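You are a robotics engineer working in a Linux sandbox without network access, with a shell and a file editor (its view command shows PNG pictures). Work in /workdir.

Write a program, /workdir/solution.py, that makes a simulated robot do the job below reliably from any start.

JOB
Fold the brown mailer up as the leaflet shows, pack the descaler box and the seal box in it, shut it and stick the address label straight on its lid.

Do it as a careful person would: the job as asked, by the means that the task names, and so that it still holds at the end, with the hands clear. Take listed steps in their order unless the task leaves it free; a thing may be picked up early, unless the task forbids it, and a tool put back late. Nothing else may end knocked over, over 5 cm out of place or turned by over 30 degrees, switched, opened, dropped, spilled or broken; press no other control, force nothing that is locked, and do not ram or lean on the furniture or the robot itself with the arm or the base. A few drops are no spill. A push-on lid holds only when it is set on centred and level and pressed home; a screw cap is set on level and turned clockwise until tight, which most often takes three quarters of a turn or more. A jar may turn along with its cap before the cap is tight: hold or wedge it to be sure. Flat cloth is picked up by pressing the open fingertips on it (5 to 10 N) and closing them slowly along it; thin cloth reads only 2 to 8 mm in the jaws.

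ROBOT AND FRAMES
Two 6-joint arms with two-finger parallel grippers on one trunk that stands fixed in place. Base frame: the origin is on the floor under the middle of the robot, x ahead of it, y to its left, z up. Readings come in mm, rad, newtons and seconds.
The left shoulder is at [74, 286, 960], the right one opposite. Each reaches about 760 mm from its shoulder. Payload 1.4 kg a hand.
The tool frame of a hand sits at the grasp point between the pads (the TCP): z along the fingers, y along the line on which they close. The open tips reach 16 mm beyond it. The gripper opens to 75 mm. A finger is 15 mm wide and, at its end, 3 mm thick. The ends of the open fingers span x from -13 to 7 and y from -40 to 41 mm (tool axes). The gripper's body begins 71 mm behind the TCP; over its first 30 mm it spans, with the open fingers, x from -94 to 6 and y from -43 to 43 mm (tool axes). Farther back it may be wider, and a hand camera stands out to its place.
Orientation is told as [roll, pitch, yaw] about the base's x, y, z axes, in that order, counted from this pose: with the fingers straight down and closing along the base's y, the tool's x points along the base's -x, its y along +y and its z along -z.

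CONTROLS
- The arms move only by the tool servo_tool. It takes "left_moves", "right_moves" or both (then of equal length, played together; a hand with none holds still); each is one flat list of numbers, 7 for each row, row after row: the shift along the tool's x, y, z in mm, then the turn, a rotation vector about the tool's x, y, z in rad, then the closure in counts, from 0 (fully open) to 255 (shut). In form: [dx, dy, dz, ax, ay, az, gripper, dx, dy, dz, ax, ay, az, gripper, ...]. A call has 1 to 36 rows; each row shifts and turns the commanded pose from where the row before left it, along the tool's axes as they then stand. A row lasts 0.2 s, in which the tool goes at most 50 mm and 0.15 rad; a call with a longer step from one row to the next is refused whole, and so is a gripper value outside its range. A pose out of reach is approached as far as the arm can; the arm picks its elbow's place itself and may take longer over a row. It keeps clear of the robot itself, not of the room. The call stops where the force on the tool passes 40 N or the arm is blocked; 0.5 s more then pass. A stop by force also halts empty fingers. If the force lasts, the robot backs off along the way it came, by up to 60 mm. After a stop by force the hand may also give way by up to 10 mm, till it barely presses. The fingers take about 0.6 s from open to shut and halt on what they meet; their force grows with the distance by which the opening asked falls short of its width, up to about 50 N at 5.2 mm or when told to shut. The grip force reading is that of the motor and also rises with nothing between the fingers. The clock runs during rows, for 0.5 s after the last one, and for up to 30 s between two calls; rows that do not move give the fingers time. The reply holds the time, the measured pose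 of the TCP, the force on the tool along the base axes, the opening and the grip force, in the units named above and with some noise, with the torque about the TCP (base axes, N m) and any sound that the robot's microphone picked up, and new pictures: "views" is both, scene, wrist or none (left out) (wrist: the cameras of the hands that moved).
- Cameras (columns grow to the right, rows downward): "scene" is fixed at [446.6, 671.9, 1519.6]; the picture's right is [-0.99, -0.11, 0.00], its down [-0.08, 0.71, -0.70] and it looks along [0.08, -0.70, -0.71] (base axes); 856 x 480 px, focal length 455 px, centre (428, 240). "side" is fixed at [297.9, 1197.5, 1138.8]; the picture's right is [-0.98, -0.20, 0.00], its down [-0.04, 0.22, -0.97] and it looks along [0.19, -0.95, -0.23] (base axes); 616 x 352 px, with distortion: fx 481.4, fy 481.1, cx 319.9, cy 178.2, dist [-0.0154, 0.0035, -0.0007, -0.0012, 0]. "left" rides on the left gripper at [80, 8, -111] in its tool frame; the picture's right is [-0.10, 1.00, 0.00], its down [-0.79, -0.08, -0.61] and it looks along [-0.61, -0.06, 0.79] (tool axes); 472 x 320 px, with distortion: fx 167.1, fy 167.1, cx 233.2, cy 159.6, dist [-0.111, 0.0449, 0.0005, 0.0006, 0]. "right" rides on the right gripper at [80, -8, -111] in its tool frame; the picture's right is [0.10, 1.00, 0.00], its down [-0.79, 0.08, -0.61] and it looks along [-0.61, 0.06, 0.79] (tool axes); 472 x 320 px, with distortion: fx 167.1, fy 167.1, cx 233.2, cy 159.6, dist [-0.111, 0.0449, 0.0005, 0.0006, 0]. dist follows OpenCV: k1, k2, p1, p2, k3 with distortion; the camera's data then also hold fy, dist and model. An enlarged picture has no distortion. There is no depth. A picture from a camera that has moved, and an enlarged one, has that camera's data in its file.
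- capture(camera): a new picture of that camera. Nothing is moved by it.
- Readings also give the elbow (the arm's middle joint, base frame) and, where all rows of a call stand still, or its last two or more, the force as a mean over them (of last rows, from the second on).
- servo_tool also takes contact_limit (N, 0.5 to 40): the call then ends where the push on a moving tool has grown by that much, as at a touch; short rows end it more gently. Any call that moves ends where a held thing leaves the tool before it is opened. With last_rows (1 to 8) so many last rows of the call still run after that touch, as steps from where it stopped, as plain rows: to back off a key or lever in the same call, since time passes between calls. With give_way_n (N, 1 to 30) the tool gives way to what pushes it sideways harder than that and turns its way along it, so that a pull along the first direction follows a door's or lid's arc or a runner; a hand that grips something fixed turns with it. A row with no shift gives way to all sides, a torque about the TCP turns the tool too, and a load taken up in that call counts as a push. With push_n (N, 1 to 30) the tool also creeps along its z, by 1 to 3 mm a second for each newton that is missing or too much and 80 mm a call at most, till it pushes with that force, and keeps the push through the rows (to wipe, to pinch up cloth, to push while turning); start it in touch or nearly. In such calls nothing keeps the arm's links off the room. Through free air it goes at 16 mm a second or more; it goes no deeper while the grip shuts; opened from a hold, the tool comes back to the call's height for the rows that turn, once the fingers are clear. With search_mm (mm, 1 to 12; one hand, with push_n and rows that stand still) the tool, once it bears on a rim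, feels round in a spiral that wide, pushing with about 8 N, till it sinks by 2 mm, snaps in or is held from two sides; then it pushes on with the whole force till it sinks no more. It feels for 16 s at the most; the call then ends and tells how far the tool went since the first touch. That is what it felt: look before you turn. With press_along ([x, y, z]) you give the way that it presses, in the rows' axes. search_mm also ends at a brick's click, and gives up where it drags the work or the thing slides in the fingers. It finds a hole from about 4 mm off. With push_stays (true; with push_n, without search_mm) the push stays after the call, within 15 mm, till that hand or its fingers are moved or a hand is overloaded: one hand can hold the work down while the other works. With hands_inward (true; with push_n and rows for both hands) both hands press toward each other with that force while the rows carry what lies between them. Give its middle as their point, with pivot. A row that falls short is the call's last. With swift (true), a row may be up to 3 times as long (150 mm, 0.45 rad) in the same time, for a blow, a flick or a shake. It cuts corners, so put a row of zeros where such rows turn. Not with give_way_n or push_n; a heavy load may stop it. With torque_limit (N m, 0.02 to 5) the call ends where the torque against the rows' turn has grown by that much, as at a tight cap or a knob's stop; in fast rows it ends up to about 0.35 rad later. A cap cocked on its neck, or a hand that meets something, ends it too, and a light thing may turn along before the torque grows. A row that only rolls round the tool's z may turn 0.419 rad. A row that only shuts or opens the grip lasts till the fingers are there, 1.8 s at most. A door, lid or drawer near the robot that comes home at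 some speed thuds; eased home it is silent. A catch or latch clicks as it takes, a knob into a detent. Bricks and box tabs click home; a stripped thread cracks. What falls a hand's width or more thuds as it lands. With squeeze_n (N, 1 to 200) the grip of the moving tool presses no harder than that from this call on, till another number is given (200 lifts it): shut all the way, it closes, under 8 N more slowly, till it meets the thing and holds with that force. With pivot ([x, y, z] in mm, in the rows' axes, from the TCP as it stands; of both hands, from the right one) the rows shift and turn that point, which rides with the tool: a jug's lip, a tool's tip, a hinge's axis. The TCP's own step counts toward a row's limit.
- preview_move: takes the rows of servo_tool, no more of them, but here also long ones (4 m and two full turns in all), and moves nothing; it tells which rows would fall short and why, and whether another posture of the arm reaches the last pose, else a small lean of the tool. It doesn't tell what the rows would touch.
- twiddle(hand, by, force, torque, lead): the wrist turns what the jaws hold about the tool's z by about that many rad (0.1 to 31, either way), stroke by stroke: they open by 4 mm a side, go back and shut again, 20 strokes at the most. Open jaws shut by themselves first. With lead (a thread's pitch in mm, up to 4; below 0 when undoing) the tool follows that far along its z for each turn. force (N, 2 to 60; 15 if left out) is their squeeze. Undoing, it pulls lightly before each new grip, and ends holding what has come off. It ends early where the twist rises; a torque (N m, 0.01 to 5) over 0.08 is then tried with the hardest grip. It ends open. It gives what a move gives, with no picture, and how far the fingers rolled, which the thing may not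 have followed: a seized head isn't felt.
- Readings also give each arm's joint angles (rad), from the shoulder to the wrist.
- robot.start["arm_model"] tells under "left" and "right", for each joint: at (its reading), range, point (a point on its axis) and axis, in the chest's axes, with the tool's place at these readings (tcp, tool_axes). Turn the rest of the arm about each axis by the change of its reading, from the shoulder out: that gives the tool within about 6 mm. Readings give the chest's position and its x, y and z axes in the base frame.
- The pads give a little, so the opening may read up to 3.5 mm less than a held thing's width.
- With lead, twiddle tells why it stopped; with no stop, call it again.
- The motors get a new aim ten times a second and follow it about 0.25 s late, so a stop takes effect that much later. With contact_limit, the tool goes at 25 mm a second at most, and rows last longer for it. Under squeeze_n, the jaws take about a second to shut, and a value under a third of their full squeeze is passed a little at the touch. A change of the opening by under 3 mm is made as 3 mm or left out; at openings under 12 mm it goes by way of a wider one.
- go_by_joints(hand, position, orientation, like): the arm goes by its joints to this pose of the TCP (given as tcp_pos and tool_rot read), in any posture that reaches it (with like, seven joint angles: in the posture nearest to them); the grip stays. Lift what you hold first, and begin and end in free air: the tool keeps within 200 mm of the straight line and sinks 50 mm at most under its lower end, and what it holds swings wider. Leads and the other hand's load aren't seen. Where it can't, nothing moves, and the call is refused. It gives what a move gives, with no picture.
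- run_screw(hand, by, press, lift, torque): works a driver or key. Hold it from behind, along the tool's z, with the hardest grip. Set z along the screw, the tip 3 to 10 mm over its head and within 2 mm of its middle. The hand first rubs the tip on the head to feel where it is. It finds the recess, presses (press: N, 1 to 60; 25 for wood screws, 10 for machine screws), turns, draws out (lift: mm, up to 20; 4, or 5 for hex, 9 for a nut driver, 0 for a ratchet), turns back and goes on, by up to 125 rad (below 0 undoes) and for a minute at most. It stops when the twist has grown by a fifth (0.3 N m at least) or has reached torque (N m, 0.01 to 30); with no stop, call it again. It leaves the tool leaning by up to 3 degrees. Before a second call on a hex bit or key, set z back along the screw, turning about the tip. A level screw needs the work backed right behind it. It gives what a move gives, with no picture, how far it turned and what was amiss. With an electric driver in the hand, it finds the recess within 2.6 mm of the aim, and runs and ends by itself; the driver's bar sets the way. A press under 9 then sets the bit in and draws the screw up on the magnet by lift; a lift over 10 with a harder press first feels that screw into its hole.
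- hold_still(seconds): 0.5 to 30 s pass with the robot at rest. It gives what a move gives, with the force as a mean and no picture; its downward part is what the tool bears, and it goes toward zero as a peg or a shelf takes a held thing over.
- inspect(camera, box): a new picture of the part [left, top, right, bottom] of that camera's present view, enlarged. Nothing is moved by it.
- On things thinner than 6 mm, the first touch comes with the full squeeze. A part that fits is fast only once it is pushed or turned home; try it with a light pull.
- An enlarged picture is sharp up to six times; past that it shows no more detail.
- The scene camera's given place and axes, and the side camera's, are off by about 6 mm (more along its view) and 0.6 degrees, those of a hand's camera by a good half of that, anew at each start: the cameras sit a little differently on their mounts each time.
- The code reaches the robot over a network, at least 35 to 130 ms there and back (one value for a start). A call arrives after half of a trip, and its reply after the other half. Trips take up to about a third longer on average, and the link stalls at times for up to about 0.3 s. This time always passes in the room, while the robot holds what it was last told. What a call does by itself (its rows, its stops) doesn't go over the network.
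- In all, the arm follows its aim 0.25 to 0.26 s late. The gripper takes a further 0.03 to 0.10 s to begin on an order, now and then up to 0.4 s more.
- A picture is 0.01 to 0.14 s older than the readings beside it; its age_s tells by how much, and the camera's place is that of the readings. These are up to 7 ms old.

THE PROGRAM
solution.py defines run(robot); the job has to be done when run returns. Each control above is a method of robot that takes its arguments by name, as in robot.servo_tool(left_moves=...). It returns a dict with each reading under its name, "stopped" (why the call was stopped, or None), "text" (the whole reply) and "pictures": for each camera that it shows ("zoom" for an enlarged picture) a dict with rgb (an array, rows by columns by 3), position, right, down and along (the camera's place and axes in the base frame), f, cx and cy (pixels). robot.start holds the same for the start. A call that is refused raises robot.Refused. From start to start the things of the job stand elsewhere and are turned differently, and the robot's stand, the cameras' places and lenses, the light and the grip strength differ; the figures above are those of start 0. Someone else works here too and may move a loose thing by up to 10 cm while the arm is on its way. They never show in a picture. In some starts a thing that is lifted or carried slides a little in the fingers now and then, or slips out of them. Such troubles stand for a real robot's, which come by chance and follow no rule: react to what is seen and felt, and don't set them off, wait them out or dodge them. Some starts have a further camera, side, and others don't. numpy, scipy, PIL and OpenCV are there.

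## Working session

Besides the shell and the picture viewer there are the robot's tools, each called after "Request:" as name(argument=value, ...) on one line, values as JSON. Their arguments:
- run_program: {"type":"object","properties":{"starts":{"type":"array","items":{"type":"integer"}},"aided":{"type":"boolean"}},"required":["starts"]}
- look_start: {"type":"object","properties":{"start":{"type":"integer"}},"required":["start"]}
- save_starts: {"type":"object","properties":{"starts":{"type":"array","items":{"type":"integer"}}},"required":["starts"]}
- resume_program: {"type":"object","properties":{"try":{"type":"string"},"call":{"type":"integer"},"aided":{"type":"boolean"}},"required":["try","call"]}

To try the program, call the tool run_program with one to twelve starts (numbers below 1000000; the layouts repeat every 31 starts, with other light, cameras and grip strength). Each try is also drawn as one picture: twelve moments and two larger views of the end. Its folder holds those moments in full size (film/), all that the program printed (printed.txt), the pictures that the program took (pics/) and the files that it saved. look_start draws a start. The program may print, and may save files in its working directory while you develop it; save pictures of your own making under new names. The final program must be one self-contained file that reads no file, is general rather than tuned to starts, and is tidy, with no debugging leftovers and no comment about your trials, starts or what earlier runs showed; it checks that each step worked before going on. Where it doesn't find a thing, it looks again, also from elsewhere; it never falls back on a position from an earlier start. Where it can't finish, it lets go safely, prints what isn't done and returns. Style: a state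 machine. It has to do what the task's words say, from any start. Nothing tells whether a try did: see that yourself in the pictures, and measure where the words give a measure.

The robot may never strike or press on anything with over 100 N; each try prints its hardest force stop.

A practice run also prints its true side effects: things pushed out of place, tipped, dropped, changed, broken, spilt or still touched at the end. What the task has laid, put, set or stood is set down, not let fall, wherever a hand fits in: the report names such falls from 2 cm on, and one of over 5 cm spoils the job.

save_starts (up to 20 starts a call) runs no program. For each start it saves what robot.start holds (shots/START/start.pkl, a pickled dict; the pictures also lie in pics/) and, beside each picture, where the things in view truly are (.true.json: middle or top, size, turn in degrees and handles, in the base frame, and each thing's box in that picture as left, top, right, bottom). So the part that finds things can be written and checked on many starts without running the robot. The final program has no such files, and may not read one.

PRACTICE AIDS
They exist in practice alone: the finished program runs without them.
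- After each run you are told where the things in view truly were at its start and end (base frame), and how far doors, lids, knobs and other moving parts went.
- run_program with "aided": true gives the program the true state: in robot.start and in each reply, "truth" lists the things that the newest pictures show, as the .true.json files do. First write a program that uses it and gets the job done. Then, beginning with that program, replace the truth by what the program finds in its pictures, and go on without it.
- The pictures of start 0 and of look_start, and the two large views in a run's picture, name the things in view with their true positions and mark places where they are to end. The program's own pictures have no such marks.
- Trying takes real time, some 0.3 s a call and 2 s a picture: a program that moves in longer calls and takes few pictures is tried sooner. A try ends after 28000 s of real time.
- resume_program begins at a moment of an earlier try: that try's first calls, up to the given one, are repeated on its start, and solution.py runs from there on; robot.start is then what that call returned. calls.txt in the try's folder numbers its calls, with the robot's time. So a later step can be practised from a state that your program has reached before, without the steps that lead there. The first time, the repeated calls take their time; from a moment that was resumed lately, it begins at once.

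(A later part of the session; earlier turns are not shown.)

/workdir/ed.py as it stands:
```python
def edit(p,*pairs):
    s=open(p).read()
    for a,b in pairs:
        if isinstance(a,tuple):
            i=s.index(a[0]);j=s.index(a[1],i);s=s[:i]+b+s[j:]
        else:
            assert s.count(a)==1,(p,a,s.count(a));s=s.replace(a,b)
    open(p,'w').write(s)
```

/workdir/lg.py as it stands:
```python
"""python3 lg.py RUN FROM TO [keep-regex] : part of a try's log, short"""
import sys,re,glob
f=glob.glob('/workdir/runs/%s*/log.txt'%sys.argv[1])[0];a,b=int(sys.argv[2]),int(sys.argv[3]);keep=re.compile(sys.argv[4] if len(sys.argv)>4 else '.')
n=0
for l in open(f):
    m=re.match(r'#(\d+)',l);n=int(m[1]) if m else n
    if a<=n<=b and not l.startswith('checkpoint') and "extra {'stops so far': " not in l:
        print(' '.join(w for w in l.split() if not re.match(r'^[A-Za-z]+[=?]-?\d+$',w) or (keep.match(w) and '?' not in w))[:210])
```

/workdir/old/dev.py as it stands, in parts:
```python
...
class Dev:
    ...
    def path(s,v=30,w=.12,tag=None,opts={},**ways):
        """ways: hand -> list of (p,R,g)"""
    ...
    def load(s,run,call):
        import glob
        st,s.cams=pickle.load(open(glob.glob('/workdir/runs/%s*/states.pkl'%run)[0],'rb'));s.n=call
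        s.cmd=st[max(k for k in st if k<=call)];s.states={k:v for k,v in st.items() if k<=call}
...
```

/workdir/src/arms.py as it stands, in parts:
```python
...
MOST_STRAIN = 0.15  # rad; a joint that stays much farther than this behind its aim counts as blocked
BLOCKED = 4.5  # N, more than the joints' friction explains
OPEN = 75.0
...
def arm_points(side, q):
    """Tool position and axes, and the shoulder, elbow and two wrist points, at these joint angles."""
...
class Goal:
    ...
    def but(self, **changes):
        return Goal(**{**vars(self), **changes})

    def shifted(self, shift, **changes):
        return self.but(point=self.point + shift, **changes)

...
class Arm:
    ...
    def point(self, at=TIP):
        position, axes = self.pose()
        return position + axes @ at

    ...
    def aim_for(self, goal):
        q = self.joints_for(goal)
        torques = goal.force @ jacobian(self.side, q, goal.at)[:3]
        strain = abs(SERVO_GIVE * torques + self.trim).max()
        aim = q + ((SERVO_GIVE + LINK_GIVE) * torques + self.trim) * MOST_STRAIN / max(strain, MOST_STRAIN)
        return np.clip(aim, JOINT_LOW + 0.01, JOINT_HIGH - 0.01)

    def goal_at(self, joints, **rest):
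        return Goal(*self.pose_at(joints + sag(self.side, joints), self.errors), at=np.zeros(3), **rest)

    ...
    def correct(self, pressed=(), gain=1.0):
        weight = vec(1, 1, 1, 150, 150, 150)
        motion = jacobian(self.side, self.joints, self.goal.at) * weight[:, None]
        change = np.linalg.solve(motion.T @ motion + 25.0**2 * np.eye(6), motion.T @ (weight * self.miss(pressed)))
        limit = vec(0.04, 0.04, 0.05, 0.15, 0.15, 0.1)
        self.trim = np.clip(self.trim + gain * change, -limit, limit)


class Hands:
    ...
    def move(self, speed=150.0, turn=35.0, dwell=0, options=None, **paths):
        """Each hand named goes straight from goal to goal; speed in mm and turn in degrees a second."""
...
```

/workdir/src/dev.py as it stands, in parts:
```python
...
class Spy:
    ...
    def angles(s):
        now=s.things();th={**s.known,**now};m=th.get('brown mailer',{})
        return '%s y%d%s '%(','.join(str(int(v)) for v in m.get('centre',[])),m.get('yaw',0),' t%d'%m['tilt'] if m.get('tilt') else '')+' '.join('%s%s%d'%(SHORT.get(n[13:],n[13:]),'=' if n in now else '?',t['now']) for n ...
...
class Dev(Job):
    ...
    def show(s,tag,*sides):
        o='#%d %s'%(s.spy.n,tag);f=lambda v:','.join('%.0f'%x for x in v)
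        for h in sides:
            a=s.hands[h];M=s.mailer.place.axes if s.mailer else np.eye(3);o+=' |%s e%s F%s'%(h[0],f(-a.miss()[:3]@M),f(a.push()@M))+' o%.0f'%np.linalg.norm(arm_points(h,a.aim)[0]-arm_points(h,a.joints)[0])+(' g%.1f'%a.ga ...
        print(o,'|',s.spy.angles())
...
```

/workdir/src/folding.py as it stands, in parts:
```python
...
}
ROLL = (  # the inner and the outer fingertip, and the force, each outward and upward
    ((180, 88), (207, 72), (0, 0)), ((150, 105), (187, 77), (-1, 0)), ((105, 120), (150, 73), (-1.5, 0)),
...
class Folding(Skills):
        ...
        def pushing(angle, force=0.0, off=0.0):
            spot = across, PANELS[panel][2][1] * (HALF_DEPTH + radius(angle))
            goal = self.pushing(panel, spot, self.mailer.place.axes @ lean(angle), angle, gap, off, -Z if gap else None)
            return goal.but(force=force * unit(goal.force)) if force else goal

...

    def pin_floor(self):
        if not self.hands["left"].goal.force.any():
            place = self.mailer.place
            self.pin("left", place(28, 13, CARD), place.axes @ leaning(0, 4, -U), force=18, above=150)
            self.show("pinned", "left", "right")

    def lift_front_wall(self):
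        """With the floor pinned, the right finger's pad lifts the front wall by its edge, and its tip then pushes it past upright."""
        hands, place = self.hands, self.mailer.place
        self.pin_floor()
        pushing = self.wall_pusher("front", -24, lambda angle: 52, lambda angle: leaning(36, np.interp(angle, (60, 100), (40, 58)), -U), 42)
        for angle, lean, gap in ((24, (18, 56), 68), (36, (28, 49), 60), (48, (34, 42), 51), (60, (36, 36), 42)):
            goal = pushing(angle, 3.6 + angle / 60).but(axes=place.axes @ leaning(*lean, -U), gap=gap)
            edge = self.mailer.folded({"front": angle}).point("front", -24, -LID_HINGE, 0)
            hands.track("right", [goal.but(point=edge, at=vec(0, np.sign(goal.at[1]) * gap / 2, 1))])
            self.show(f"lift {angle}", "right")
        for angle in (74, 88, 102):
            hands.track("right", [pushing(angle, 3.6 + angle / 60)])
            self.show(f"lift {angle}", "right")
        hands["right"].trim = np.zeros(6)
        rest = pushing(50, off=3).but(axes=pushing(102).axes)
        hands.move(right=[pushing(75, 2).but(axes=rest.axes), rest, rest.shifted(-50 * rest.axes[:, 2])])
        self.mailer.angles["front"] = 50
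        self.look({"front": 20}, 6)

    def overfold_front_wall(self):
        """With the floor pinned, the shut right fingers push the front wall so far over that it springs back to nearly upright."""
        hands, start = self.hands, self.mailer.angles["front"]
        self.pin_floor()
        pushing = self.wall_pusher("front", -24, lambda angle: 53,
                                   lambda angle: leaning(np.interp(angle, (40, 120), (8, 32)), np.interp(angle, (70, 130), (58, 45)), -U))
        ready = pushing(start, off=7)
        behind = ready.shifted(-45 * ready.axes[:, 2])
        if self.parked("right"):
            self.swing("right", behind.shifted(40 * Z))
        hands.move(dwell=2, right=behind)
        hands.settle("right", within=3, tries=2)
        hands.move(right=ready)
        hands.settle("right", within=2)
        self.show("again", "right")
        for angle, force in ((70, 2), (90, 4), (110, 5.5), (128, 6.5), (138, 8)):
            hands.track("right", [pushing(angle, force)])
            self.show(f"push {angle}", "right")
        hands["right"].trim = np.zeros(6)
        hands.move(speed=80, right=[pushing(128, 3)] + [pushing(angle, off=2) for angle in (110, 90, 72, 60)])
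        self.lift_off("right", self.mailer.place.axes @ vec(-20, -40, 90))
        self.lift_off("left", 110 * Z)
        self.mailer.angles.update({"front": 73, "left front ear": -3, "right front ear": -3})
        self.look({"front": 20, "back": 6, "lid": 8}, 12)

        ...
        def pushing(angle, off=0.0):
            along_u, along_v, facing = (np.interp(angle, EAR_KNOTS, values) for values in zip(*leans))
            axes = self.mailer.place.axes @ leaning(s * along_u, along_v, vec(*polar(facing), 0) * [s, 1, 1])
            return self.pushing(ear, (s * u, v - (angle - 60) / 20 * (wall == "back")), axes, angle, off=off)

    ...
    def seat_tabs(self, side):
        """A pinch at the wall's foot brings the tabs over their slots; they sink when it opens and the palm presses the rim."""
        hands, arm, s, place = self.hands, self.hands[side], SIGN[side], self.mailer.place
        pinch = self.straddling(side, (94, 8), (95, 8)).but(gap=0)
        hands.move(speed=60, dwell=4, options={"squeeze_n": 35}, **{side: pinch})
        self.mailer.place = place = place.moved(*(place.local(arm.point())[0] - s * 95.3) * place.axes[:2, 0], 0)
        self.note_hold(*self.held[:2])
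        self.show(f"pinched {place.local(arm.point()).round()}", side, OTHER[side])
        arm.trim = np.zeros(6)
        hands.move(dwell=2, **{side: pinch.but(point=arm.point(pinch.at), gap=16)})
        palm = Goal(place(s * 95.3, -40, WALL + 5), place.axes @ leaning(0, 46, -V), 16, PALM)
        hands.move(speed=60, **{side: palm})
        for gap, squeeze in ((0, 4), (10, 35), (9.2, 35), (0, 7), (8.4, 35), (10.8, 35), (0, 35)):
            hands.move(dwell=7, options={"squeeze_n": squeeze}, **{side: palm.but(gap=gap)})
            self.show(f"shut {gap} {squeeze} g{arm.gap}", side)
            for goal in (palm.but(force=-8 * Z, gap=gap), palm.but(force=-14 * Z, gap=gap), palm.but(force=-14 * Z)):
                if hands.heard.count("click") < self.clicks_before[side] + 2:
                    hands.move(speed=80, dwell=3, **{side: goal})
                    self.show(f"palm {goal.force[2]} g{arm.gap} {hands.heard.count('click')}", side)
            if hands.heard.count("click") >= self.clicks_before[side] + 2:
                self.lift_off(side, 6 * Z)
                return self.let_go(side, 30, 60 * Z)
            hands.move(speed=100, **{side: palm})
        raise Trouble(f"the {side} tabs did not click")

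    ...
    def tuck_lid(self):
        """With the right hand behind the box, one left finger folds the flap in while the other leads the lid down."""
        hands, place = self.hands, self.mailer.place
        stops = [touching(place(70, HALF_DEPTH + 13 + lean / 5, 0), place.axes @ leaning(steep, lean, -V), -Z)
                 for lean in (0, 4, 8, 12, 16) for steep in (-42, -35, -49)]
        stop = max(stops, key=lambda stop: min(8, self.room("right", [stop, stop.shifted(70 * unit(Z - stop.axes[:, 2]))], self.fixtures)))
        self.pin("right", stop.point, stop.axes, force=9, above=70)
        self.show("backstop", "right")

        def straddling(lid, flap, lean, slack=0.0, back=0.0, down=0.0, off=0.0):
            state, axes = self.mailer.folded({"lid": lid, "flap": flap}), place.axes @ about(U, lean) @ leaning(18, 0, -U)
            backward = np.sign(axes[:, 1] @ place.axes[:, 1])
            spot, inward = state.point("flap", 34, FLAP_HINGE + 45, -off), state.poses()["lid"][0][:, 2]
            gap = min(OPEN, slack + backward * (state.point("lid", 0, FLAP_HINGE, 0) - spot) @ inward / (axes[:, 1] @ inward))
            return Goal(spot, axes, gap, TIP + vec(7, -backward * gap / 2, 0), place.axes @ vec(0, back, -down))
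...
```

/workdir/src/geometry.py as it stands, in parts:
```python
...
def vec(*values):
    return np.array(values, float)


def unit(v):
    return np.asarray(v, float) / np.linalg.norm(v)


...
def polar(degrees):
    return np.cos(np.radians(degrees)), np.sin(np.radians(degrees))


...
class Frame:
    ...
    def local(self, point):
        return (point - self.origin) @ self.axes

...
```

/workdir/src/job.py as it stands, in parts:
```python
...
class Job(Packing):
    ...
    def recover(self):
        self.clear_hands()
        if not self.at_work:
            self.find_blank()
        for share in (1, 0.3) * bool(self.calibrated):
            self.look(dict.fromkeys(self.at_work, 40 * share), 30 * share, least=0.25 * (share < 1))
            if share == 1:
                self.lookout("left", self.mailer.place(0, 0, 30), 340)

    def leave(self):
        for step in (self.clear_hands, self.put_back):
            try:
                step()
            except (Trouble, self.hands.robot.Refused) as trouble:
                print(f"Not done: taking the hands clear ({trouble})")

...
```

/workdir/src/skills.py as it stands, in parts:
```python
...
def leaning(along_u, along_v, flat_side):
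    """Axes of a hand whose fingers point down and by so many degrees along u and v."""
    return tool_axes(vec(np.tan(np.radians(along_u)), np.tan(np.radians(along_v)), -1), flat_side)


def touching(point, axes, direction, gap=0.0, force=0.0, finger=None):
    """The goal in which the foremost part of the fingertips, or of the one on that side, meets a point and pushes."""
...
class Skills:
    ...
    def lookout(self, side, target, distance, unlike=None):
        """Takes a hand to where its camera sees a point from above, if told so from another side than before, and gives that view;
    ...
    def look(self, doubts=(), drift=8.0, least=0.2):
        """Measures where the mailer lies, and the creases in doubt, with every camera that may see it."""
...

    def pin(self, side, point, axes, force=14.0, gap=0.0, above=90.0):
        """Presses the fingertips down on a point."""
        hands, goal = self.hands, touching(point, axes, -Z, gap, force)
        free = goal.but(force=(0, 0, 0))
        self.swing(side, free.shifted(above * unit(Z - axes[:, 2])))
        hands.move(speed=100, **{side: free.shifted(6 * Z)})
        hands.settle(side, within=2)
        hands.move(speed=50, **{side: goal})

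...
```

```bash
cd /workdir && for s in 1 5 8 10; do echo == $s; grep -E 'pinched \[|shut |palm |extra' runs/094_start$s/log.txt | sed -E 's/ lbe[=?][-0-9]+//; s/ rbe[=?][-0-9]+//; s/ lfe[=?][-0-9]+//; s/ rfe[=?][-0-9]+//; s/ TF[=?][-0-9]+//; s/ LID[=?][-0-9]+//' | cut -c1-170; done
```

```text
== 1
   #328 extra {'stopped in row 2 (right hand)': 'the held thing left the tool; the commanded pose is now the measured one'}
   #334 extra {'stopped in row 2 (right hand)': 'the held thing left the tool; the commanded pose is now the measured one'}
#339 pinched [95. 15. 10.] |r e2,4,2 F-1,-0,-1 o4 g8.7 |l e1,-1,-2 F1,1,-12 o21 g2.3 | 397,243,742 y-78 B=90 F=90 RI=109 RO=90 RT=70
#342 shut 0 4 g10.8 |r e-2,1,5 F-0,1,-1 o6 g10.8 | 397,243,742 y-78 B=90 F=90 RI=108 RO=89 RT=69
#343 palm -8.0 g10.8 0 |r e-2,2,5 F-0,0,-9 o60 g10.8 | 397,243,741 y-78 B=90 F=90 RI=108 RO=89 RT=69
#344 palm -14.0 g10.9 0 |r e-2,2,5 F-0,0,-15 o99 g10.9 | 397,243,741 y-78 B=90 F=90 RI=108 RO=89 RT=69
#345 palm -14.0 g15.8 0 |r e-3,2,5 F0,0,-15 o100 | 397,243,741 y-78 B=90 F=90 RI=108 RO=89 RT=69
#347 shut 10 35 g10.4 |r e-1,2,5 F-1,1,-1 o6 | 397,243,741 y-78 B=90 F=90 RI=109 RO=89 RT=69
#348 palm -8.0 g10.4 0 |r e-3,1,5 F-0,0,-9 o60 | 397,243,741 y-78 B=90 F=90 RI=109 RO=89 RT=69
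#349 palm -14.0 g10.4 0 |r e-2,3,5 F-0,0,-15 o100 | 397,243,741 y-78 B=90 F=90 RI=109 RO=89 RT=69
#350 palm -14.0 g15.4 0 |r e-4,3,5 F0,0,-15 o100 | 397,243,741 y-78 B=90 F=90 RI=108 RO=89 RT=69
#352 shut 9.2 35 g9.6 |r e-0,3,5 F-1,-0,-1 o6 | 397,243,741 y-78 B=90 F=90 RI=107 RO=89 RT=72
   #353 extra {'heard': 'click, click'}
#353 palm -8.0 g9.6 2 |r e-2,2,4 F-0,-0,-9 o59 | 397,243,741 y-78 B=90 F=90 RI=99 RO=89 RT=80
   #456 extra {'stopped in row 2 (left hand)': 'the held thing left the tool; the commanded pose is now the measured one'}
#461 pinched [-95.  14.  10.] |l e1,3,2 F0,-1,1 o3 g8.6 |r e7,-3,-3 F0,-0,-12 o82 g8.8 | 419,214,741 y-85 B?88 F=87 LI=107 LO=89 LT=72 RI=98 RO=89 RT=82
   #463 extra {'heard': 'click, click'}
#464 shut 0 4 g8.8 |l e-1,2,1 F-0,-0,-0 o3 g8.8 | 419,214,741 y-85 B?88 F=88 LI=99 LO=89 LT=81 RI=98 RO=90 RT=82
== 5
   #327 extra {'stopped in row 3 (right hand)': 'the held thing left the tool; the commanded pose is now the measured one'}
#334 pinched [95. 17. 10.] |r e1,6,2 F-0,-0,-0 o5 g8.5 |l e0,1,-2 F-0,-0,-13 o32 g2.2 | 392,248,742 y-77 B=91 F=89 RI=110 RO=90 RT=69
#337 shut 0 4 g8.5 |r e0,3,5 F-0,0,-1 o6 g8.5 | 392,248,742 y-77 B=91 F=89 RI=109 RO=90 RT=70
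#338 palm -8.0 g8.5 0 |r e-0,3,5 F-0,-0,-9 o61 g8.5 | 392,248,741 y-77 B=91 F=89 RI=109 RO=90 RT=70
#339 palm -14.0 g8.5 0 |r e-1,3,5 F-0,-0,-15 o101 g8.5 | 392,248,742 y-77 B=91 F=89 RI=109 RO=90 RT=70
#340 palm -14.0 g15.6 0 |r e-3,4,5 F-0,-0,-15 o102 | 392,248,741 y-77 B=91 F=89 RI=108 RO=89 RT=69
#342 shut 10 35 g10.2 |r e-1,2,5 F-0,-0,-1 o6 | 392,248,742 y-77 B=91 F=89 RI=109 RO=90 RT=68
#343 palm -8.0 g10.2 0 |r e-1,3,5 F-0,-0,-9 o61 | 392,248,742 y-77 B=91 F=88 RI=109 RO=90 RT=69
#344 palm -14.0 g10.0 0 |r e-1,4,5 F-0,-0,-15 o101 | 392,248,741 y-77 B=91 F=88 RI=109 RO=90 RT=69
#345 palm -14.0 g16.1 0 |r e-2,3,5 F0,-0,-15 o102 | 392,248,741 y-77 B=91 F=88 RI=109 RO=89 RT=69
   #347 extra {'heard': 'click, click'}
#347 shut 9.2 35 g9.3 |r e-1,2,4 F-0,-0,-1 o4 | 392,248,742 y-77 B=91 F=88 RI=100 RO=89 RT=80
   #446 extra {'stopped in row 2 (left hand)': 'the held thing left the tool; the commanded pose is now the measured one'}
   #447 extra {'stopped (left hand)': 'the held thing left the tool; the commanded pose is now the measured one'}
#452 pinched [-95.  13.   9.] |l e-3,2,0 F1,-1,1 o3 g8.5 |r e4,-4,-2 F0,-0,-13 o83 g8.7 | 405,219,742 y-85 B?90 F=87 LI=109 LO=90 LT=70 RI=97 RO=90 RT=83
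#455 shut 0 4 g9.2 |l e-0,2,2 F-0,1,-2 o4 g9.2 | 405,219,741 y-85 B?90 F=87 LI=109 LO=90 LT=70 RI=97 RO=90 RT=83
#456 palm -8.0 g9.2 2 |l e0,3,2 F-0,0,-9 o41 g9.2 | 405,219,741 y-85 B?90 F=87 LI=108 LO=89 LT=71 RI=97 RO=90 RT=83
#457 palm -14.0 g8.7 2 |l e1,3,2 F-0,-1,-14 o68 g8.7 | 405,219,741 y-85 B?90 F=87 LI=105 LO=89 LT=75 RI=97 RO=90 RT=83
   #458 extra {'heard': 'click, click'}
#458 palm -14.0 g15.6 4 |l e2,2,1 F-0,-1,-13 o66 | 405,219,741 y-85 B=90 F?87 LI=96 LO=89 LT=83 RI=97 RO=90 RT=83
== 8
   #194 extra {'stopped in row 2 (right hand)': 'the arm was blocked (hand on something outside); the commanded pose is now the measured one'}
   #327 extra {'stopped in row 2 (right hand)': 'the held thing left the tool; the commanded pose is now the measured one'}
   #328 extra {'stopped (right hand)': 'the held thing left the tool; the commanded pose is now the measured one'}
   #332 extra {'stopped in row 2 (right hand)': 'the held thing left the tool; the commanded pose is now the measured one'}
#337 pinched [95. 16. 11.] |r e-1,5,3 F-0,-1,-0 o5 g8.4 |l e-2,2,-3 F-0,1,-13 o23 g2.2 | 404,250,742 y-78 B=89 F=89 RI=110 RO=90 RT=69
#340 shut 0 4 g12.6 |r e-0,4,5 F-0,0,-1 o6 g12.6 | 404,250,742 y-78 B=89 F=89 RI=106 RO=89 RT=69
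#341 palm -8.0 g12.3 0 |r e-2,3,5 F0,-0,-9 o64 g12.3 | 404,250,741 y-78 B=89 F=89 RI=106 RO=89 RT=69
#342 palm -14.0 g12.3 0 |r e-2,3,4 F0,-0,-14 o105 g12.3 | 404,250,741 y-78 B=89 F=89 RI=106 RO=89 RT=69
#343 palm -14.0 g16.2 0 |r e-3,3,4 F1,-0,-14 o106 | 404,250,741 y-78 B=89 F=89 RI=106 RO=89 RT=70
   #345 extra {'stopped in row 3 (right hand)': 'the held thing left the tool; the commanded pose is now the measured one'}
#349 shut 10 35 g9.2 |r e1,4,5 F-1,-0,-1 o6 | 405,250,741 y-78 B=89 F=89 RI=108 RO=89 RT=71
   #350 extra {'heard': 'click, click'}
#350 palm -8.0 g9.2 2 |r e-1,3,3 F-0,-1,-9 o63 | 405,250,741 y-78 B=89 F=89 RI=100 RO=89 RT=80
   #508 extra {'stopped in row 2 (left hand)': 'the held thing left the tool; the commanded pose is now the measured one'}
   #509 extra {'stopped (left hand)': 'the held thing left the tool; the commanded pose is now the measured one'}
#514 pinched [-95.  15.   9.] |l e0,4,1 F0,-1,1 o4 g8.4 |r e5,-5,-4 F0,0,-13 o89 g8.7 | 410,220,741 y-84 B?89 F=89 LI=110 LO=90 LT=69 RI=98 RO=90 RT=81
#517 shut 0 4 g8.7 |l e0,2,2 F-0,0,-1 o4 g8.7 | 410,220,741 y-84 B?89 F=89 LI=110 LO=90 LT=70 RI=98 RO=90 RT=81
#518 palm -8.0 g8.7 2 |l e-0,3,3 F-0,-0,-9 o41 g8.7 | 410,220,741 y-84 B?89 F=89 LI=109 LO=90 LT=70 RI=98 RO=90 RT=81
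#519 palm -14.0 g8.7 2 |l e0,3,3 F-0,-0,-15 o67 g8.7 | 410,220,741 y-84 B?89 F=89 LI=109 LO=90 LT=70 RI=98 RO=90 RT=81
#520 palm -14.0 g15.4 2 |l e2,3,3 F-1,0,-15 o67 | 410,220,741 y-84 B?89 F=89 LI=108 LO=89 LT=69 RI=98 RO=90 RT=81
#522 shut 10 35 g9.5 |l e-0,2,2 F-0,0,-1 o3 | 410,220,741 y-84 B?89 F=89 LI=106 LO=89 LT=74 RI=98 RO=90 RT=81
   #523 extra {'heard': 'click, click'}
#523 palm -8.0 g9.5 4 |l e-0,3,1 F-0,-1,-7 o39 | 410,220,741 y-84 B?89 F=89 LI=99 LO=89 LT=80 RI=98 RO=90 RT=82
== 10
   #224 extra {'stopped in row 2 (right hand)': 'the arm was blocked (hand on something outside); the commanded pose is now the measured one'}
   #357 extra {'stopped in row 2 (right hand)': 'the held thing left the tool; the commanded pose is now the measured one'}
   #358 extra {'stopped (right hand)': 'the held thing left the tool; the commanded pose is now the measured one'}
   #362 extra {'stopped in row 2 (right hand)': 'the held thing left the tool; the commanded pose is now the measured one'}
#367 pinched [95. 17. 10.] |r e1,6,2 F-0,-1,0 o5 g8.6 |l e2,3,1 F-1,-1,-16 o32 g2.5 | 381,247,742 y-77 B=90 F=89 RI=110 RO=90 RT=69
#370 shut 0 4 g8.6 |r e-0,4,4 F-0,0,-1 o6 g8.6 | 381,246,742 y-77 B=89 F=89 RI=103 RO=89 RT=77
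#371 palm -8.0 g8.6 0 |r e-2,2,3 F0,-0,-8 o61 g8.6 | 381,246,741 y-77 B=89 F=89 RI=103 RO=89 RT=77
#372 palm -14.0 g8.6 0 |r e-3,3,2 F0,-1,-14 o101 g8.6 | 381,246,741 y-77 B=89 F=89 RI=103 RO=90 RT=77
   #373 extra {'heard': 'click, click'}
#373 palm -14.0 g15.5 2 |r e-4,2,2 F1,-1,-14 o101 | 381,246,741 y-77 B=89 F=89 RI=95 RO=89 RT=84
#477 pinched [-95.  13.   8.] |l e1,2,-0 F1,-2,2 o10 g8.6 |r e3,-9,-2 F-0,1,-15 o90 g9.0 | 393,226,741 y-83 B?89 F=86 LI=102 LO=90 LT=78 RI=91 RO=90 RT=88
   #479 extra {'heard': 'click, click'}
#480 shut 0 4 g8.6 |l e1,2,1 F-0,0,0 o3 g8.6 | 393,226,741 y-83 B?89 F=88 LI=99 LO=89 LT=81 RI=91 RO=90 RT=88
```

```bash
cd /workdir && cat > /tmp/t2.py <<'E'
import sys,pickle; sys.path.insert(0,'/workdir/src')
from dev import *
np.set_printoptions(precision=3,suppress=True,linewidth=200)
for run,a,b in (('094_start3',214,222),('094_start3',259,267),('094_start10',219,229),('094_start8',190,199),('094_start5',193,200),('094_start0',227,232)):
    W=pickle.load(open(f'runs/{run}/wrench.pkl','rb'));print(run)
    for n,h,aim,j,w in W:
        if h=='right' and a<=n<=b: print(n,'lag',aim-j,'q',j,'off %.0f'%np.linalg.norm(arm_points(h,aim)[0]-arm_points(h,j)[0]),w[:3].round(1),(w[3:]/1000).round(2))
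E
python3 /tmp/t2.py; grep -n "" runs/094_start3/calls.txt | sed -n 215,224p | cut -c1-400
```

```text
094_start3
214 lag [ 0.007  0.014 -0.002  0.006 -0.005 -0.002] q [ 0.751  1.15   1.233 -0.124  2.29   1.069] off 10 [-0.7 -1.8  0.9] [0.07 0.01 0.01]
215 lag [ 0.006 -0.038 -0.015 -0.042  0.037  0.015] q [ 0.763  1.038  1.431 -0.272  2.172  1.106] off 38 [ 1.5  2.1 -4.4] [0.01 0.01 0.03]
216 lag [ 0.017 -0.037 -0.019 -0.057  0.027  0.015] q [ 0.824  0.935  1.512 -0.257  1.942  1.122] off 45 [ 4.   2.4 -6.8] [0.05 0.05 0.03]
217 lag [0. 0. 0. 0. 0. 0.] q [ 0.892  0.894  1.524 -0.166  1.693  1.116] off 0 [-0.1 -1.1 -0.7] [-0.02  0.05 -0.06]
218 lag [ 0.003  0.    -0.001 -0.007  0.002  0.003] q [ 0.89   0.893  1.525 -0.159  1.692  1.113] off 3 [ 0.8  0.7 -0.1] [-0.04 -0.02 -0.04]
219 lag [ 0.001 -0.     0.001 -0.011  0.004  0.002] q [ 0.891  0.894  1.523 -0.155  1.689  1.114] off 3 [-0.1 -0.1 -0.2] [ 0.   -0.02 -0.04]
220 lag [ 0.001 -0.    -0.002 -0.008  0.004  0.002] q [ 0.891  0.894  1.526 -0.158  1.689  1.114] off 3 [-0.1 -0.3  0. ] [0.03 0.01 0.  ]
221 lag [0. 0. 0. 0. 0. 0.] q [ 0.89   0.89   1.535 -0.175  1.706  1.118] off 0 [ 0.6 -0.6  0.7] [-0.07  0.02 -0.02]
222 lag [ 0.002 -0.    -0.    -0.009  0.001  0.003] q [ 0.889  0.89   1.535 -0.166  1.705  1.116] off 3 [ 0.4  0.5 -1. ] [ 0.01 -0.02  0.  ]
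094_start3
259 lag [ 0.003  0.009 -0.012  0.011 -0.002  0.003] q [ 0.777  1.103  1.344 -0.228  2.243  1.132] off 3 [-0.7 -1.3  0.5] [-0.01 -0.01  0.02]
260 lag [ 0.008 -0.028 -0.02  -0.034  0.02   0.013] q [ 0.816  1.016  1.451 -0.339  2.123  1.187] off 33 [ 2.   0.9 -3.4] [0.   0.03 0.02]
261 lag [ 0.01  -0.035 -0.019 -0.047  0.02   0.009] q [ 0.882  0.939  1.505 -0.285  1.875  1.19 ] off 41 [ 0.4 -3.  -3.1] [0.03 0.04 0.04]
262 lag [0. 0. 0. 0. 0. 0.] q [ 0.94   0.907  1.504 -0.166  1.643  1.175] off 0 [-0.2 -1.  -0.4] [-0.02  0.   -0.03]
263 lag [ 0.001 -0.    -0.001 -0.012  0.007  0.001] q [ 0.94   0.907  1.505 -0.155  1.636  1.174] off 4 [ 0.8 -0.7 -0.5] [-0.06  0.   -0.04]
264 lag [ 0.001 -0.     0.    -0.013  0.005  0.001] q [ 0.939  0.907  1.503 -0.153  1.638  1.174] off 3 [ 0.7 -0.9 -0.5] [ 0.04 -0.02  0.  ]
265 lag [ 0.001 -0.    -0.    -0.012  0.005  0.002] q [ 0.939  0.907  1.504 -0.154  1.638  1.174] off 4 [ 0.7 -0.7 -0.9] [ 0.04 -0.01  0.01]
266 lag [0. 0. 0. 0. 0. 0.] q [ 0.942  0.909  1.485 -0.139  1.652  1.173] off 0 [-0.2 -1.1  0.4] [-0.01  0.05 -0.04]
267 lag [ 0.001 -0.    -0.002 -0.007  0.002  0.003] q [ 0.941  0.909  1.487 -0.132  1.649  1.17 ] off 3 [-0.4 -0.7  0.5] [ 0.01 -0.01  0.02]
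094_start10
219 lag [-0.002  0.008 -0.007 -0.003  0.013 -0.002] q [ 0.774  1.132  1.282 -0.142  2.306  0.95 ] off 1 [ 0.2  0.7 -0.8] [0.14 0.07 0.05]
220 lag [ 0.007 -0.045 -0.012 -0.048  0.036  0.014] q [ 0.787  1.03   1.455 -0.277  2.205  0.985] off 42 [ 1.3  0.2 -4.7] [ 0.08 -0.01  0.01]
221 lag [ 0.009 -0.043 -0.012 -0.061  0.037  0.014] q [ 0.853  0.935  1.516 -0.248  1.965  0.991] off 45 [ 3.2  2.1 -5.9] [0.03 0.05 0.05]
222 lag [ 0.014 -0.035 -0.029 -0.065  0.044  0.011] q [ 0.918  0.887  1.525 -0.18   1.745  0.984] off 52 [ 1.5 -1.8 -5.9] [ 0.11  0.05 -0.03]
223 lag [ 0.021 -0.026 -0.041 -0.077  0.046  0.017] q [ 0.964  0.89   1.448 -0.05   1.61   0.956] off 57 [ 1.8 -2.3 -4.9] [0.   0.04 0.  ]
224 lag [0. 0. 0. 0. 0. 0.] q [ 0.92   0.894  1.524 -0.156  1.737  1.   ] off 0 [ 0.3 -1.4 -0.5] [-0.06  0.01 -0.03]
225 lag [ 0.001 -0.    -0.001 -0.005  0.002  0.001] q [ 0.918  0.894  1.525 -0.151  1.735  0.999] off 2 [ 1.4  1.  -0.2] [-0.01  0.02  0.  ]
226 lag [ 0.002 -0.001  0.    -0.008  0.002  0.001] q [ 0.918  0.895  1.523 -0.148  1.734  0.999] off 3 [ 0.   0.2 -0.8] [ 0.01 -0.03 -0.04]
227 lag [ 0.002 -0.001 -0.    -0.008  0.002  0.001] q [ 0.918  0.895  1.524 -0.149  1.734  0.999] off 3 [-0.7  0.1 -0.6] [ 0.02 -0.02  0.  ]
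228 lag [ 0.02  -0.024 -0.028 -0.079  0.045  0.027] q [ 0.924  0.893  1.531 -0.236  1.777  1.018] off 50 [-0.5 -4.  -2.9] [ 0.02 -0.06  0.09]
229 lag [ 0.021 -0.007 -0.035 -0.073  0.049  0.028] q [ 0.906  0.919  1.531 -0.312  1.869  1.066] off 42 [ 0.2 -4.1 -1.8] [-0.15 -0.02 -0.04]
094_start8
190 lag [ 0.004  0.01  -0.003  0.003 -0.011  0.006] q [ 0.756  1.142  1.271 -0.118  2.314  0.993] off 6 [-0.3 -1.4  1.3] [ 0.02 -0.01  0.05]
191 lag [ 0.023 -0.041 -0.01  -0.079  0.03   0.026] q [ 0.787  1.058  1.407 -0.226  2.158  1.066] off 47 [ 3.1 -1.8 -2.8] [-0.06 -0.03  0.03]
192 lag [ 0.024 -0.039 -0.02  -0.103  0.038  0.025] q [ 0.866  0.966  1.475 -0.198  1.908  1.08 ] off 58 [ 4.7 -0.6 -5.3] [-0.04  0.06  0.03]
193 lag [ 0.021 -0.029 -0.033 -0.087  0.043  0.019] q [ 0.941  0.921  1.468 -0.161  1.692  1.079] off 58 [ 1.5 -4.1 -3.2] [-0.03  0.01 -0.03]
194 lag [0. 0. 0. 0. 0. 0.] q [0.984 0.935 1.383 0.014 1.54  1.052] off 0 [-0.7 -1.8 -0.2] [-0.07  0.01 -0.02]
195 lag [ 0.002  0.    -0.005 -0.006  0.006  0.001] q [0.982 0.935 1.388 0.02  1.534 1.05 ] off 4 [ 0.9 -0.3 -0.1] [ 0.   -0.01 -0.02]
196 lag [ 0.001  0.    -0.002 -0.01   0.007 -0.   ] q [0.982 0.935 1.385 0.024 1.533 1.052] off 4 [ 0.8 -0.7  0.5] [0.01 0.01 0.  ]
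197 lag [ 0.001 -0.    -0.002 -0.011  0.007  0.002] q [0.982 0.935 1.385 0.026 1.533 1.05 ] off 4 [-0.1 -0.8 -0.3] [0.03 0.01 0.01]
198 lag [ 0.015 -0.017 -0.03  -0.08   0.03   0.016] q [ 0.986  0.932  1.375 -0.033  1.567  1.057] off 46 [-1.1 -4.5 -1.3] [-0.07 -0.01 -0.06]
199 lag [ 0.017 -0.023 -0.011 -0.092  0.049  0.026] q [ 0.942  0.926  1.459 -0.19   1.714  1.109] off 45 [ 1.1 -1.7 -3.1] [-0.13  0.01 -0.02]
094_start5
193 lag [ 0.01   0.013 -0.002  0.005 -0.001  0.002] q [ 0.762  1.098  1.376 -0.132  2.275  1.023] off 10 [ 0.7 -1.   0.7] [ 0.08  0.05 -0.01]
194 lag [ 0.007 -0.041 -0.006 -0.046  0.036  0.016] q [ 0.78   1.005  1.534 -0.25   2.157  1.064] off 37 [ 1.8  1.4 -4.3] [0.12 0.05 0.07]
195 lag [ 0.012 -0.043 -0.011 -0.057  0.03   0.016] q [ 0.843  0.913  1.596 -0.219  1.919  1.073] off 44 [ 2.6  1.1 -4.6] [0.   0.05 0.05]
196 lag [ 0.016 -0.042 -0.018 -0.067  0.03   0.015] q [ 0.912  0.87   1.587 -0.14   1.697  1.068] off 50 [ 0.6 -3.2 -5.2] [0.12 0.03 0.01]
197 lag [ 0.019 -0.035 -0.026 -0.08   0.039  0.012] q [ 0.963  0.869  1.509 -0.009  1.548  1.053] off 54 [-0.5 -3.7 -3.3] [0.04 0.02 0.03]
198 lag [ 0.022 -0.038 -0.014 -0.109  0.063  0.03 ] q [ 0.918  0.864  1.589 -0.16   1.699  1.096] off 59 [ 1.7 -1.6 -5.3] [-0.09 -0.02  0.  ]
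199 lag [ 0.019 -0.023 -0.02  -0.107  0.055  0.03 ] q [ 0.903  0.891  1.597 -0.259  1.819  1.146] off 51 [ 0.8 -3.3 -2. ] [-0.13 -0.01 -0.06]
200 lag [ 0.018 -0.007 -0.022 -0.09   0.037  0.031] q [ 0.889  0.941  1.574 -0.356  1.917  1.19 ] off 38 [-0.8 -4.6 -0.9] [-0.15 -0.03 -0.05]
094_start0
227 lag [ 0.007  0.019 -0.007  0.007 -0.001 -0.003] q [ 0.757  1.144  1.265 -0.141  2.303  0.999] off 11 [ 0.2 -1.9  1.4] [0.07 0.05 0.02]
228 lag [ 0.008 -0.036 -0.014 -0.045  0.039  0.013] q [ 0.777  1.036  1.459 -0.295  2.169  1.053] off 38 [ 1.8  0.2 -4.5] [0.03 0.04 0.  ]
229 lag [ 0.017 -0.038 -0.024 -0.064  0.042  0.021] q [ 0.837  0.939  1.538 -0.255  1.928  1.051] off 50 [ 2.2  0.2 -6.8] [ 0.07 -0.09 -0.03]
230 lag [0. 0. 0. 0. 0. 0.] q [ 0.898  0.899  1.533 -0.13   1.7    1.038] off 0 [0.5 0.4 0. ] [ 0.    0.01 -0.05]
231 lag [ 0.001 -0.001  0.002 -0.001 -0.004 -0.003] q [ 0.897  0.899  1.531 -0.129  1.704  1.041] off 1 [-0.5 -0.7 -0.3] [ 0.05 -0.03  0.  ]
232 lag [ 0.002  0.001  0.     0.    -0.004 -0.003] q [ 0.897  0.898  1.533 -0.13   1.705  1.041] off 1 [-0.3  0.2 -1. ] [0.03 0.03 0.01]
215:215 366.2 s servo_tool
216:216 367.3 s servo_tool
217:217 368.8 s servo_tool
218:218 369.6 s go_by_joints
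219:219 370.5 s go_by_joints
220:220 371.7 s servo_tool
221:221 373.2 s servo_tool
222:222 374.1 s go_by_joints
223:223 374.9 s go_by_joints
224:224 376.1 s servo_tool
```

```bash
cd /workdir && ls runs/094_start0/ | tr '\n' ' ' | cut -c1-900; python3 - <<'E'
import cv2,glob,numpy as np
fs=sorted(glob.glob('/workdir/runs/094_start0/ov_0222*.png'));ims=[cv2.imread(f) for f in fs];ims=[cv2.resize(i,(int(i.shape[1]*420/i.shape[0]),420)) for i in ims];cv2.imwrite('/workdir/pics/m.png',np.hstack(ims));print(fs)
E
python3 lg.py 094_start0 218 228 . | cut -c1-200
```

```text
calls.txt cp_calibrating.pkl cp_fetching.pkl cp_fetching2.pkl cp_fetching3.pkl cp_placing.pkl cp_placing2.pkl cp_placing3.pkl cp_placing4.pkl cp_raising_back.pkl cp_raising_back2.pkl cp_raising_front.pkl cp_raising_front2.pkl cp_raising_front3.pkl cp_raising_front4.pkl film film.png log.pkl log.txt ov_0119_v0.png ov_0119_v1.png ov_0119_v2.png ov_0135_v0.png ov_0135_v1.png ov_0135_v2.png ov_0149_v0.png ov_0149_v1.png ov_0170_v0.png ov_0170_v1.png ov_0170_v2.png ov_0206_v0.png ov_0206_v1.png ov_0222_v0.png ov_0222_v1.png ov_0222_v2.png ov_0242_v0.png ov_0242_v1.png ov_0242_v2.png ov_0252_v0.png ov_0257_v0.png ov_0257_v1.png ov_0278_v0.png ov_0278_v1.png ov_0278_v2.png ov_0291_v0.png ov_0296_v0.png ov_0296_v1.png pics printed.txt solution.py wrench.pkl 
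['/workdir/runs/094_start0/ov_0222_v0.png', '/workdir/runs/094_start0/ov_0222_v1.png', '/workdir/runs/094_start0/ov_0222_v2.png']
#222 seen q0.59 [405. 287.5] 7.0 front=31~2 back=80~1 lid=14~2 | 403,289,748 y8 t6 B=97 lfe=1 LO=1 TF=1
#227 pinned |l e4,8,20 F0,-1,-26 o58 |r e3,2,1 F-0,2,-2 o11 | 400,307,741 y8 B=162 F=7 lfe=1 LID=-22 rbe=-77 TF=-2
#228 lift 24 |r e4,4,-6 F-1,0,4 o38 | 400,307,741 y8 B=162 F=11 lfe=1 LID=-22 rbe=-78 TF=-2
```

View /workdir/pics/m.png

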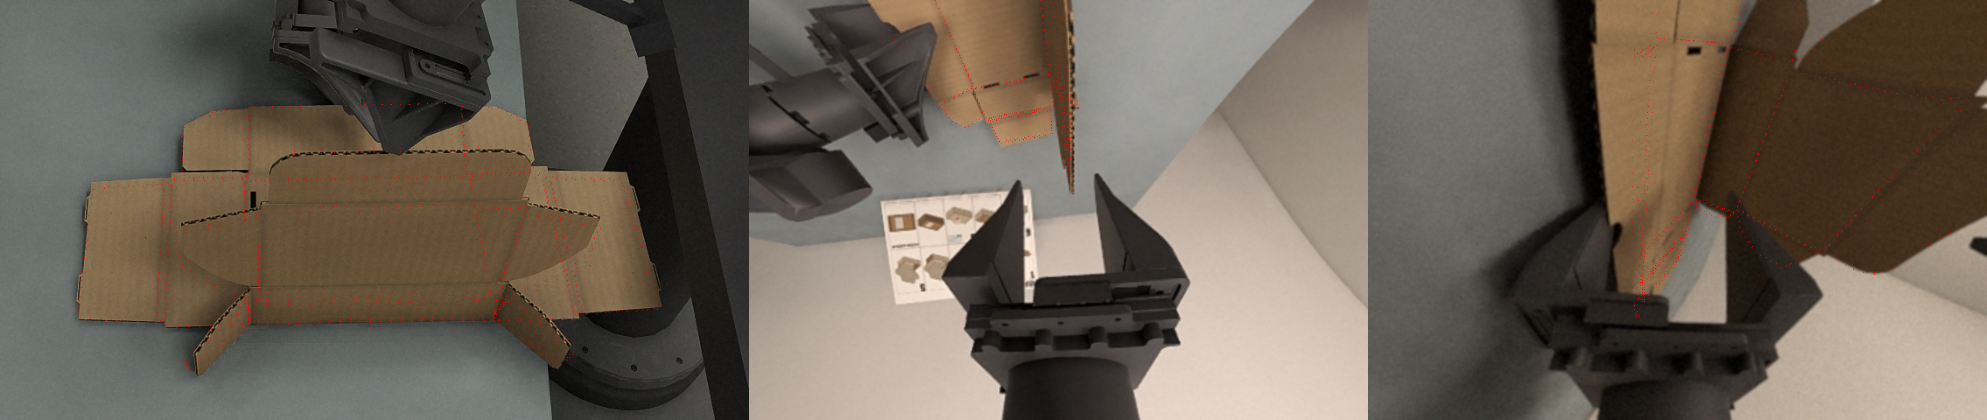

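```bash
cd /workdir && python3 - <<'E'
from ed import edit
edit('src/folding.py',
(('    def pin_floor(self):','    def overfold_front_wall(self):'),'''    def pin_floor(self):
        if not self.hands["left"].goal.force.any():
            place = self.mailer.place
            self.pin("left", place(28, 13, CARD), place.axes @ leaning(0, 4, -U), force=18, way=place.axes @ vec(0, -48, 170))
            self.show("pinned", "left", "right")

    def lift_front_wall(self):
        """With the floor pinned, the right finger's pad lifts the front wall by its edge, and its tip then pushes it past upright.
        The aim keeps just ahead of the wall, and the force goes by how readily the wall follows."""
        hands, arm, place = self.hands, self.hands["right"], self.mailer.place
        self.pin_floor()

        def lifting(angle, stage, force=0.0, off=0.0):
            along_u, along_v, gap, inward = (np.interp(stage, LIFT_KNOTS, values) for values in zip(*LIFT_STROKE))
            goal = self.pushing("front", (-24, -HALF_DEPTH - 51), place.axes @ leaning(along_u, along_v, -U), angle, gap, off, -Z)
            along, up = polar(angle)
            return goal.but(force=force * place.axes @ vec(0, up + inward * along, along - inward * up))

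        angle, stage, force = 10, 0, 4.0
        for _ in range(28):
            stage = max(stage + 3, angle + 10)
            goal = min((lifting(angle + 10, stage, less) for less in np.arange(force, 2, -0.25)), key=lambda goal: max(arm.strain(goal), MOST_LIFT))
            hands.move(speed=60, turn=25, right=goal)
            arm.correct([goal.force], gain=0.5)
            _, v, height = place.local(arm.point(goal.at))
            reached = np.degrees(np.arctan2(height, -HALF_DEPTH - v))
            angle, force = reached, np.clip(force + (angle + 8 - reached) / 12, 3, 7)
            self.show(f"lift {angle:.0f} {stage:.0f} {force:.1f}", "right")
            if angle > 94:
                break
        arm.trim, rest = np.zeros(6), lifting(angle / 2, 100, off=3)
        hands.move(right=[lifting(0.75 * angle, 100, 2), rest, rest.shifted(-50 * rest.axes[:, 2])])
        self.mailer.angles["front"] = angle / 2
        self.look({"front": 10}, 6)

'''),
('ROLL = (  #','''LIFT_KNOTS = (20, 34, 46, 58, 66, 78)
LIFT_STROKE = (  # at each knot, the fingers' lean along u and v, their opening, and the share of the force that goes toward the crease
    (18, 56, 68, 0), (28, 49, 60, 0), (34, 42, 51, 0), (36, 36, 44, 0), (36, 49, 42, 0.2), (36, 58, 42, 0.3))
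ROLL = (  #'''),
('self.pin("right", stop.point, stop.axes, force=9, above=70)','self.pin("right", stop.point, stop.axes, force=9, way=70 * unit(Z - stop.axes[:, 2]))'),
(('        for gap, squeeze in ((0, 4), (10, 35)','            if hands.heard.count("click") >= self'),'''        for gap in (9.2, 9.0, 9.5, 8.6, 9.2, 8.0, 9.8):
            hands.move(dwell=6, **{side: palm.but(gap=gap)})
            self.show(f"shut {gap} g{arm.gap}", side)
            for goal in (palm.but(force=-8 * Z, gap=gap), palm.but(force=-14 * Z, gap=gap), palm.but(force=-14 * Z)):
                if hands.heard.count("click") < self.clicks_before[side] + 2:
                    hands.move(speed=80, dwell=3, **{side: goal})
                    self.show(f"palm {goal.force[2]} g{arm.gap} {hands.heard.count('click')}", side)
'''),
('they sink when it opens and the palm presses the rim','they sink when the fingers only guide it and the palm presses the rim'))
edit('src/skills.py',('force=14.0, gap=0.0, above=90.0):','force=14.0, way=None):'),
('"""Presses the fingertips down on a point."""','"""Presses the fingertips down on a point; they come from above and behind, or the way given."""'),
('touching(point, axes, -Z, gap, force)\n        free','touching(point, axes, -Z, force=force)\n        free'),
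('free.shifted(above * unit(Z - axes[:, 2])))','free.shifted(90 * unit(Z - axes[:, 2]) if way is None else way))'))
edit('src/arms.py',('BLOCKED = 4.5','MOST_LIFT = 53.0  # mm; so does a hand that stays much farther than this below its aim\nBLOCKED = 4.5'),
('    def goal_at(self, joints','''    def strain(self, goal):
        """How far the aim for a goal lies from where the hand is."""
        return np.linalg.norm(arm_points(self.side, self.aim_for(goal))[0] - arm_points(self.side, self.joints)[0])

    def goal_at(self, joints'''))
edit('src/job.py',(('        for share in (1, 0.3) * bool','    def leave(self):'),'''        if self.calibrated:
            self.look(drift=30, least=0)
            self.lookout("left", self.mailer.place(0, 0, 30), 340)
            self.look(dict.fromkeys(self.at_work, 40), 20, least=0)
            self.look(dict.fromkeys(self.at_work, 12), least=0.25)

'''))
E
grep -n "def wall_pusher" -A9 src/folding.py; grep -n "wall_pusher\|above=" src/*.py; for n in 0; do timeout 500 python3 mock.py $n 2>&1 | grep -v '^#' | head -40; done; grep -E 'lift|pinned' /tmp/mock/out.txt | cut -c1-100
```

```text
68:    def wall_pusher(self, panel, across, radius, lean, gap=0.0):
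69-        """The goals in which a fingertip pushes a wall over; its lean and its distance from the crease go by the angle."""
70-        def pushing(angle, force=0.0, off=0.0):
71-            spot = across, PANELS[panel][2][1] * (HALF_DEPTH + radius(angle))
72-            goal = self.pushing(panel, spot, self.mailer.place.axes @ lean(angle), angle, gap, off, -Z if gap else None)
73-            return goal.but(force=force * unit(goal.force)) if force else goal
74-
75-        return pushing
76-
77-    def crush(self, force, rest):
src/folding.py:68:    def wall_pusher(self, panel, across, radius, lean, gap=0.0):
src/folding.py:110:        pushing = self.wall_pusher("back", 0, lambda angle: np.interp(angle, (100, 130), (52, 60)),
src/folding.py:196:        pushing = self.wall_pusher("front", -24, lambda angle: 53,
MOCK raising_back raise_back_wall 113 {'arms': 13}
MOCK raising_back raise_back_wall 115 {'arms': 14}
MOCK raising_back lift_off 161 {'arms': 11}
MOCK raising_front swing 101 {'left reach': ((0.08), '[21. 30. 70. 83. 62. 18.]')}
mock done []
#80 unpinned |l e0,-1,3 F0,-2,-10 o29 g2.3 |  y0 
#87 lifted |l e-0,-0,-0 F0,0,0 o0 g2.3 |  y0 
#96 pinned |l e-1,1,2 F0,-0,-19 o42 g2.3 |r e1,-1,1 F0,1,-1 o6 |  y0 
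#97 lift 16 20 4.1 |r e1,-3,-3 F-0,2,4 o39 |  y0 
#98 lift 22 26 4.3 |r e1,-3,-3 F-0,2,4 o44 |  y0 
#99 lift 27 32 4.6 |r e1,-3,-3 F-0,3,4 o48 |  y0 
#100 lift 32 37 4.8 |r e1,-3,-3 F-0,3,3 o47 |  y0 
#101 lift 37 42 5.1 |r e1,-4,-3 F-0,3,3 o49 |  y0 
#102 lift 42 47 5.4 |r e1,-4,-3 F-0,3,3 o50 |  y0 
#103 lift 46 52 5.7 |r e1,-4,-3 F-0,3,3 o47 |  y0 
#104 lift 50 56 6.0 |r e1,-4,-3 F-0,4,2 o48 |  y0 
#105 lift 54 60 6.3 |r e1,-4,-3 F-0,4,2 o49 |  y0 
#106 lift 57 64 6.7 |r e2,-4,-3 F-0,5,2 o51 |  y0 
#107 lift 61 67 7.0 |r e2,-4,-3 F-0,6,1 o52 |  y0 
#108 lift 64 71 7.0 |r e2,-4,-3 F-0,7,1 o50 |  y0 
#109 lift 68 74 7.0 |r e2,-4,-3 F-0,8,0 o48 |  y0 
#110 lift 72 78 7.0 |r e3,-4,-2 F-0,8,-0 o41 |  y0 
#111 lift 76 82 7.0 |r e3,-3,-2 F-0,8,-1 o37 |  y0 
#112 lift 82 86 7.0 |r e3,-3,-1 F-0,8,-2 o33 |  y0 
#113 lift 87 92 7.0 |r e3,-3,-0 F-0,7,-2 o31 |  y0 
#114 lift 92 97 7.0 |r e3,-3,0 F-0,7,-3 o29 |  y0 
#115 lift 98 102 7.0 |r e3,-2,1 F-0,7,-4 o30 |  y0 
```

```bash
cd /workdir && python3 - <<'E'
from ed import edit
edit('src/folding.py',('radius, lean, gap=0.0):','radius, lean):'),('lean(angle), angle, gap, off, -Z if gap else None)','lean(angle), angle, off=off)'))
E
sed -i "s/d.until=.*/d.until=None/" solution.py; cat solution.py; (timeout 550 python3 mock.py 26 2>&1 | grep -v '^#' | tail -n +4)
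```

```text
import sys; sys.path.insert(0,'/workdir/src')
from dev import *
@quietly
def run(d):
    d.touching=tuple(PANELS);d.most=3;d.until=None
    d.work(d.fetching)
MOCK raising_front swing 101 {'left reach': ((0.08), '[21. 30. 70. 83. 62. 18.]')}
MOCK folding_right_ fold_ear 297 {'right feeder': 0}
MOCK folding_right_ fold_ear 299 {'right feeder': 5}
MOCK raising_right_ raise_side 332 {'left reach': ((0.09), '[ 25.  22. 122.  44.  67. 113.]')}
MOCK raising_right_ raise_side 339 {'left reach': ((0.1), '[ 25.  23. 123.  43.  67. 112.]')}
MOCK raising_right_ carry 263 {'right feeder': 1}
MOCK raising_right_ carry 266 {'right feeder': 1}
MOCK raising_right_ raise_side 362 {'right feeder': 1}
MOCK raising_right_ raise_side 367 {'right feeder': 1}
MOCK raising_right_ raise_side 369 {'right feeder': 1}
MOCK raising_right_ raise_side 370 {'right feeder': 1}
MOCK rolling_right_ roll_side 412 {'right feeder': 6}
MOCK rolling_right_ roll_side 415 {'right feeder': 8}
MOCK shutting lean_lid 536 {'left trunk': -2}
MOCK shutting swing 101 {'right feeder': -2}
MOCK shutting pin 142 {'right feeder': 11}
MOCK shutting pin 144 {'right feeder': 7, 'right table': -1}
MOCK shutting lift_off 161 {'right feeder': 10}
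mock done []
```

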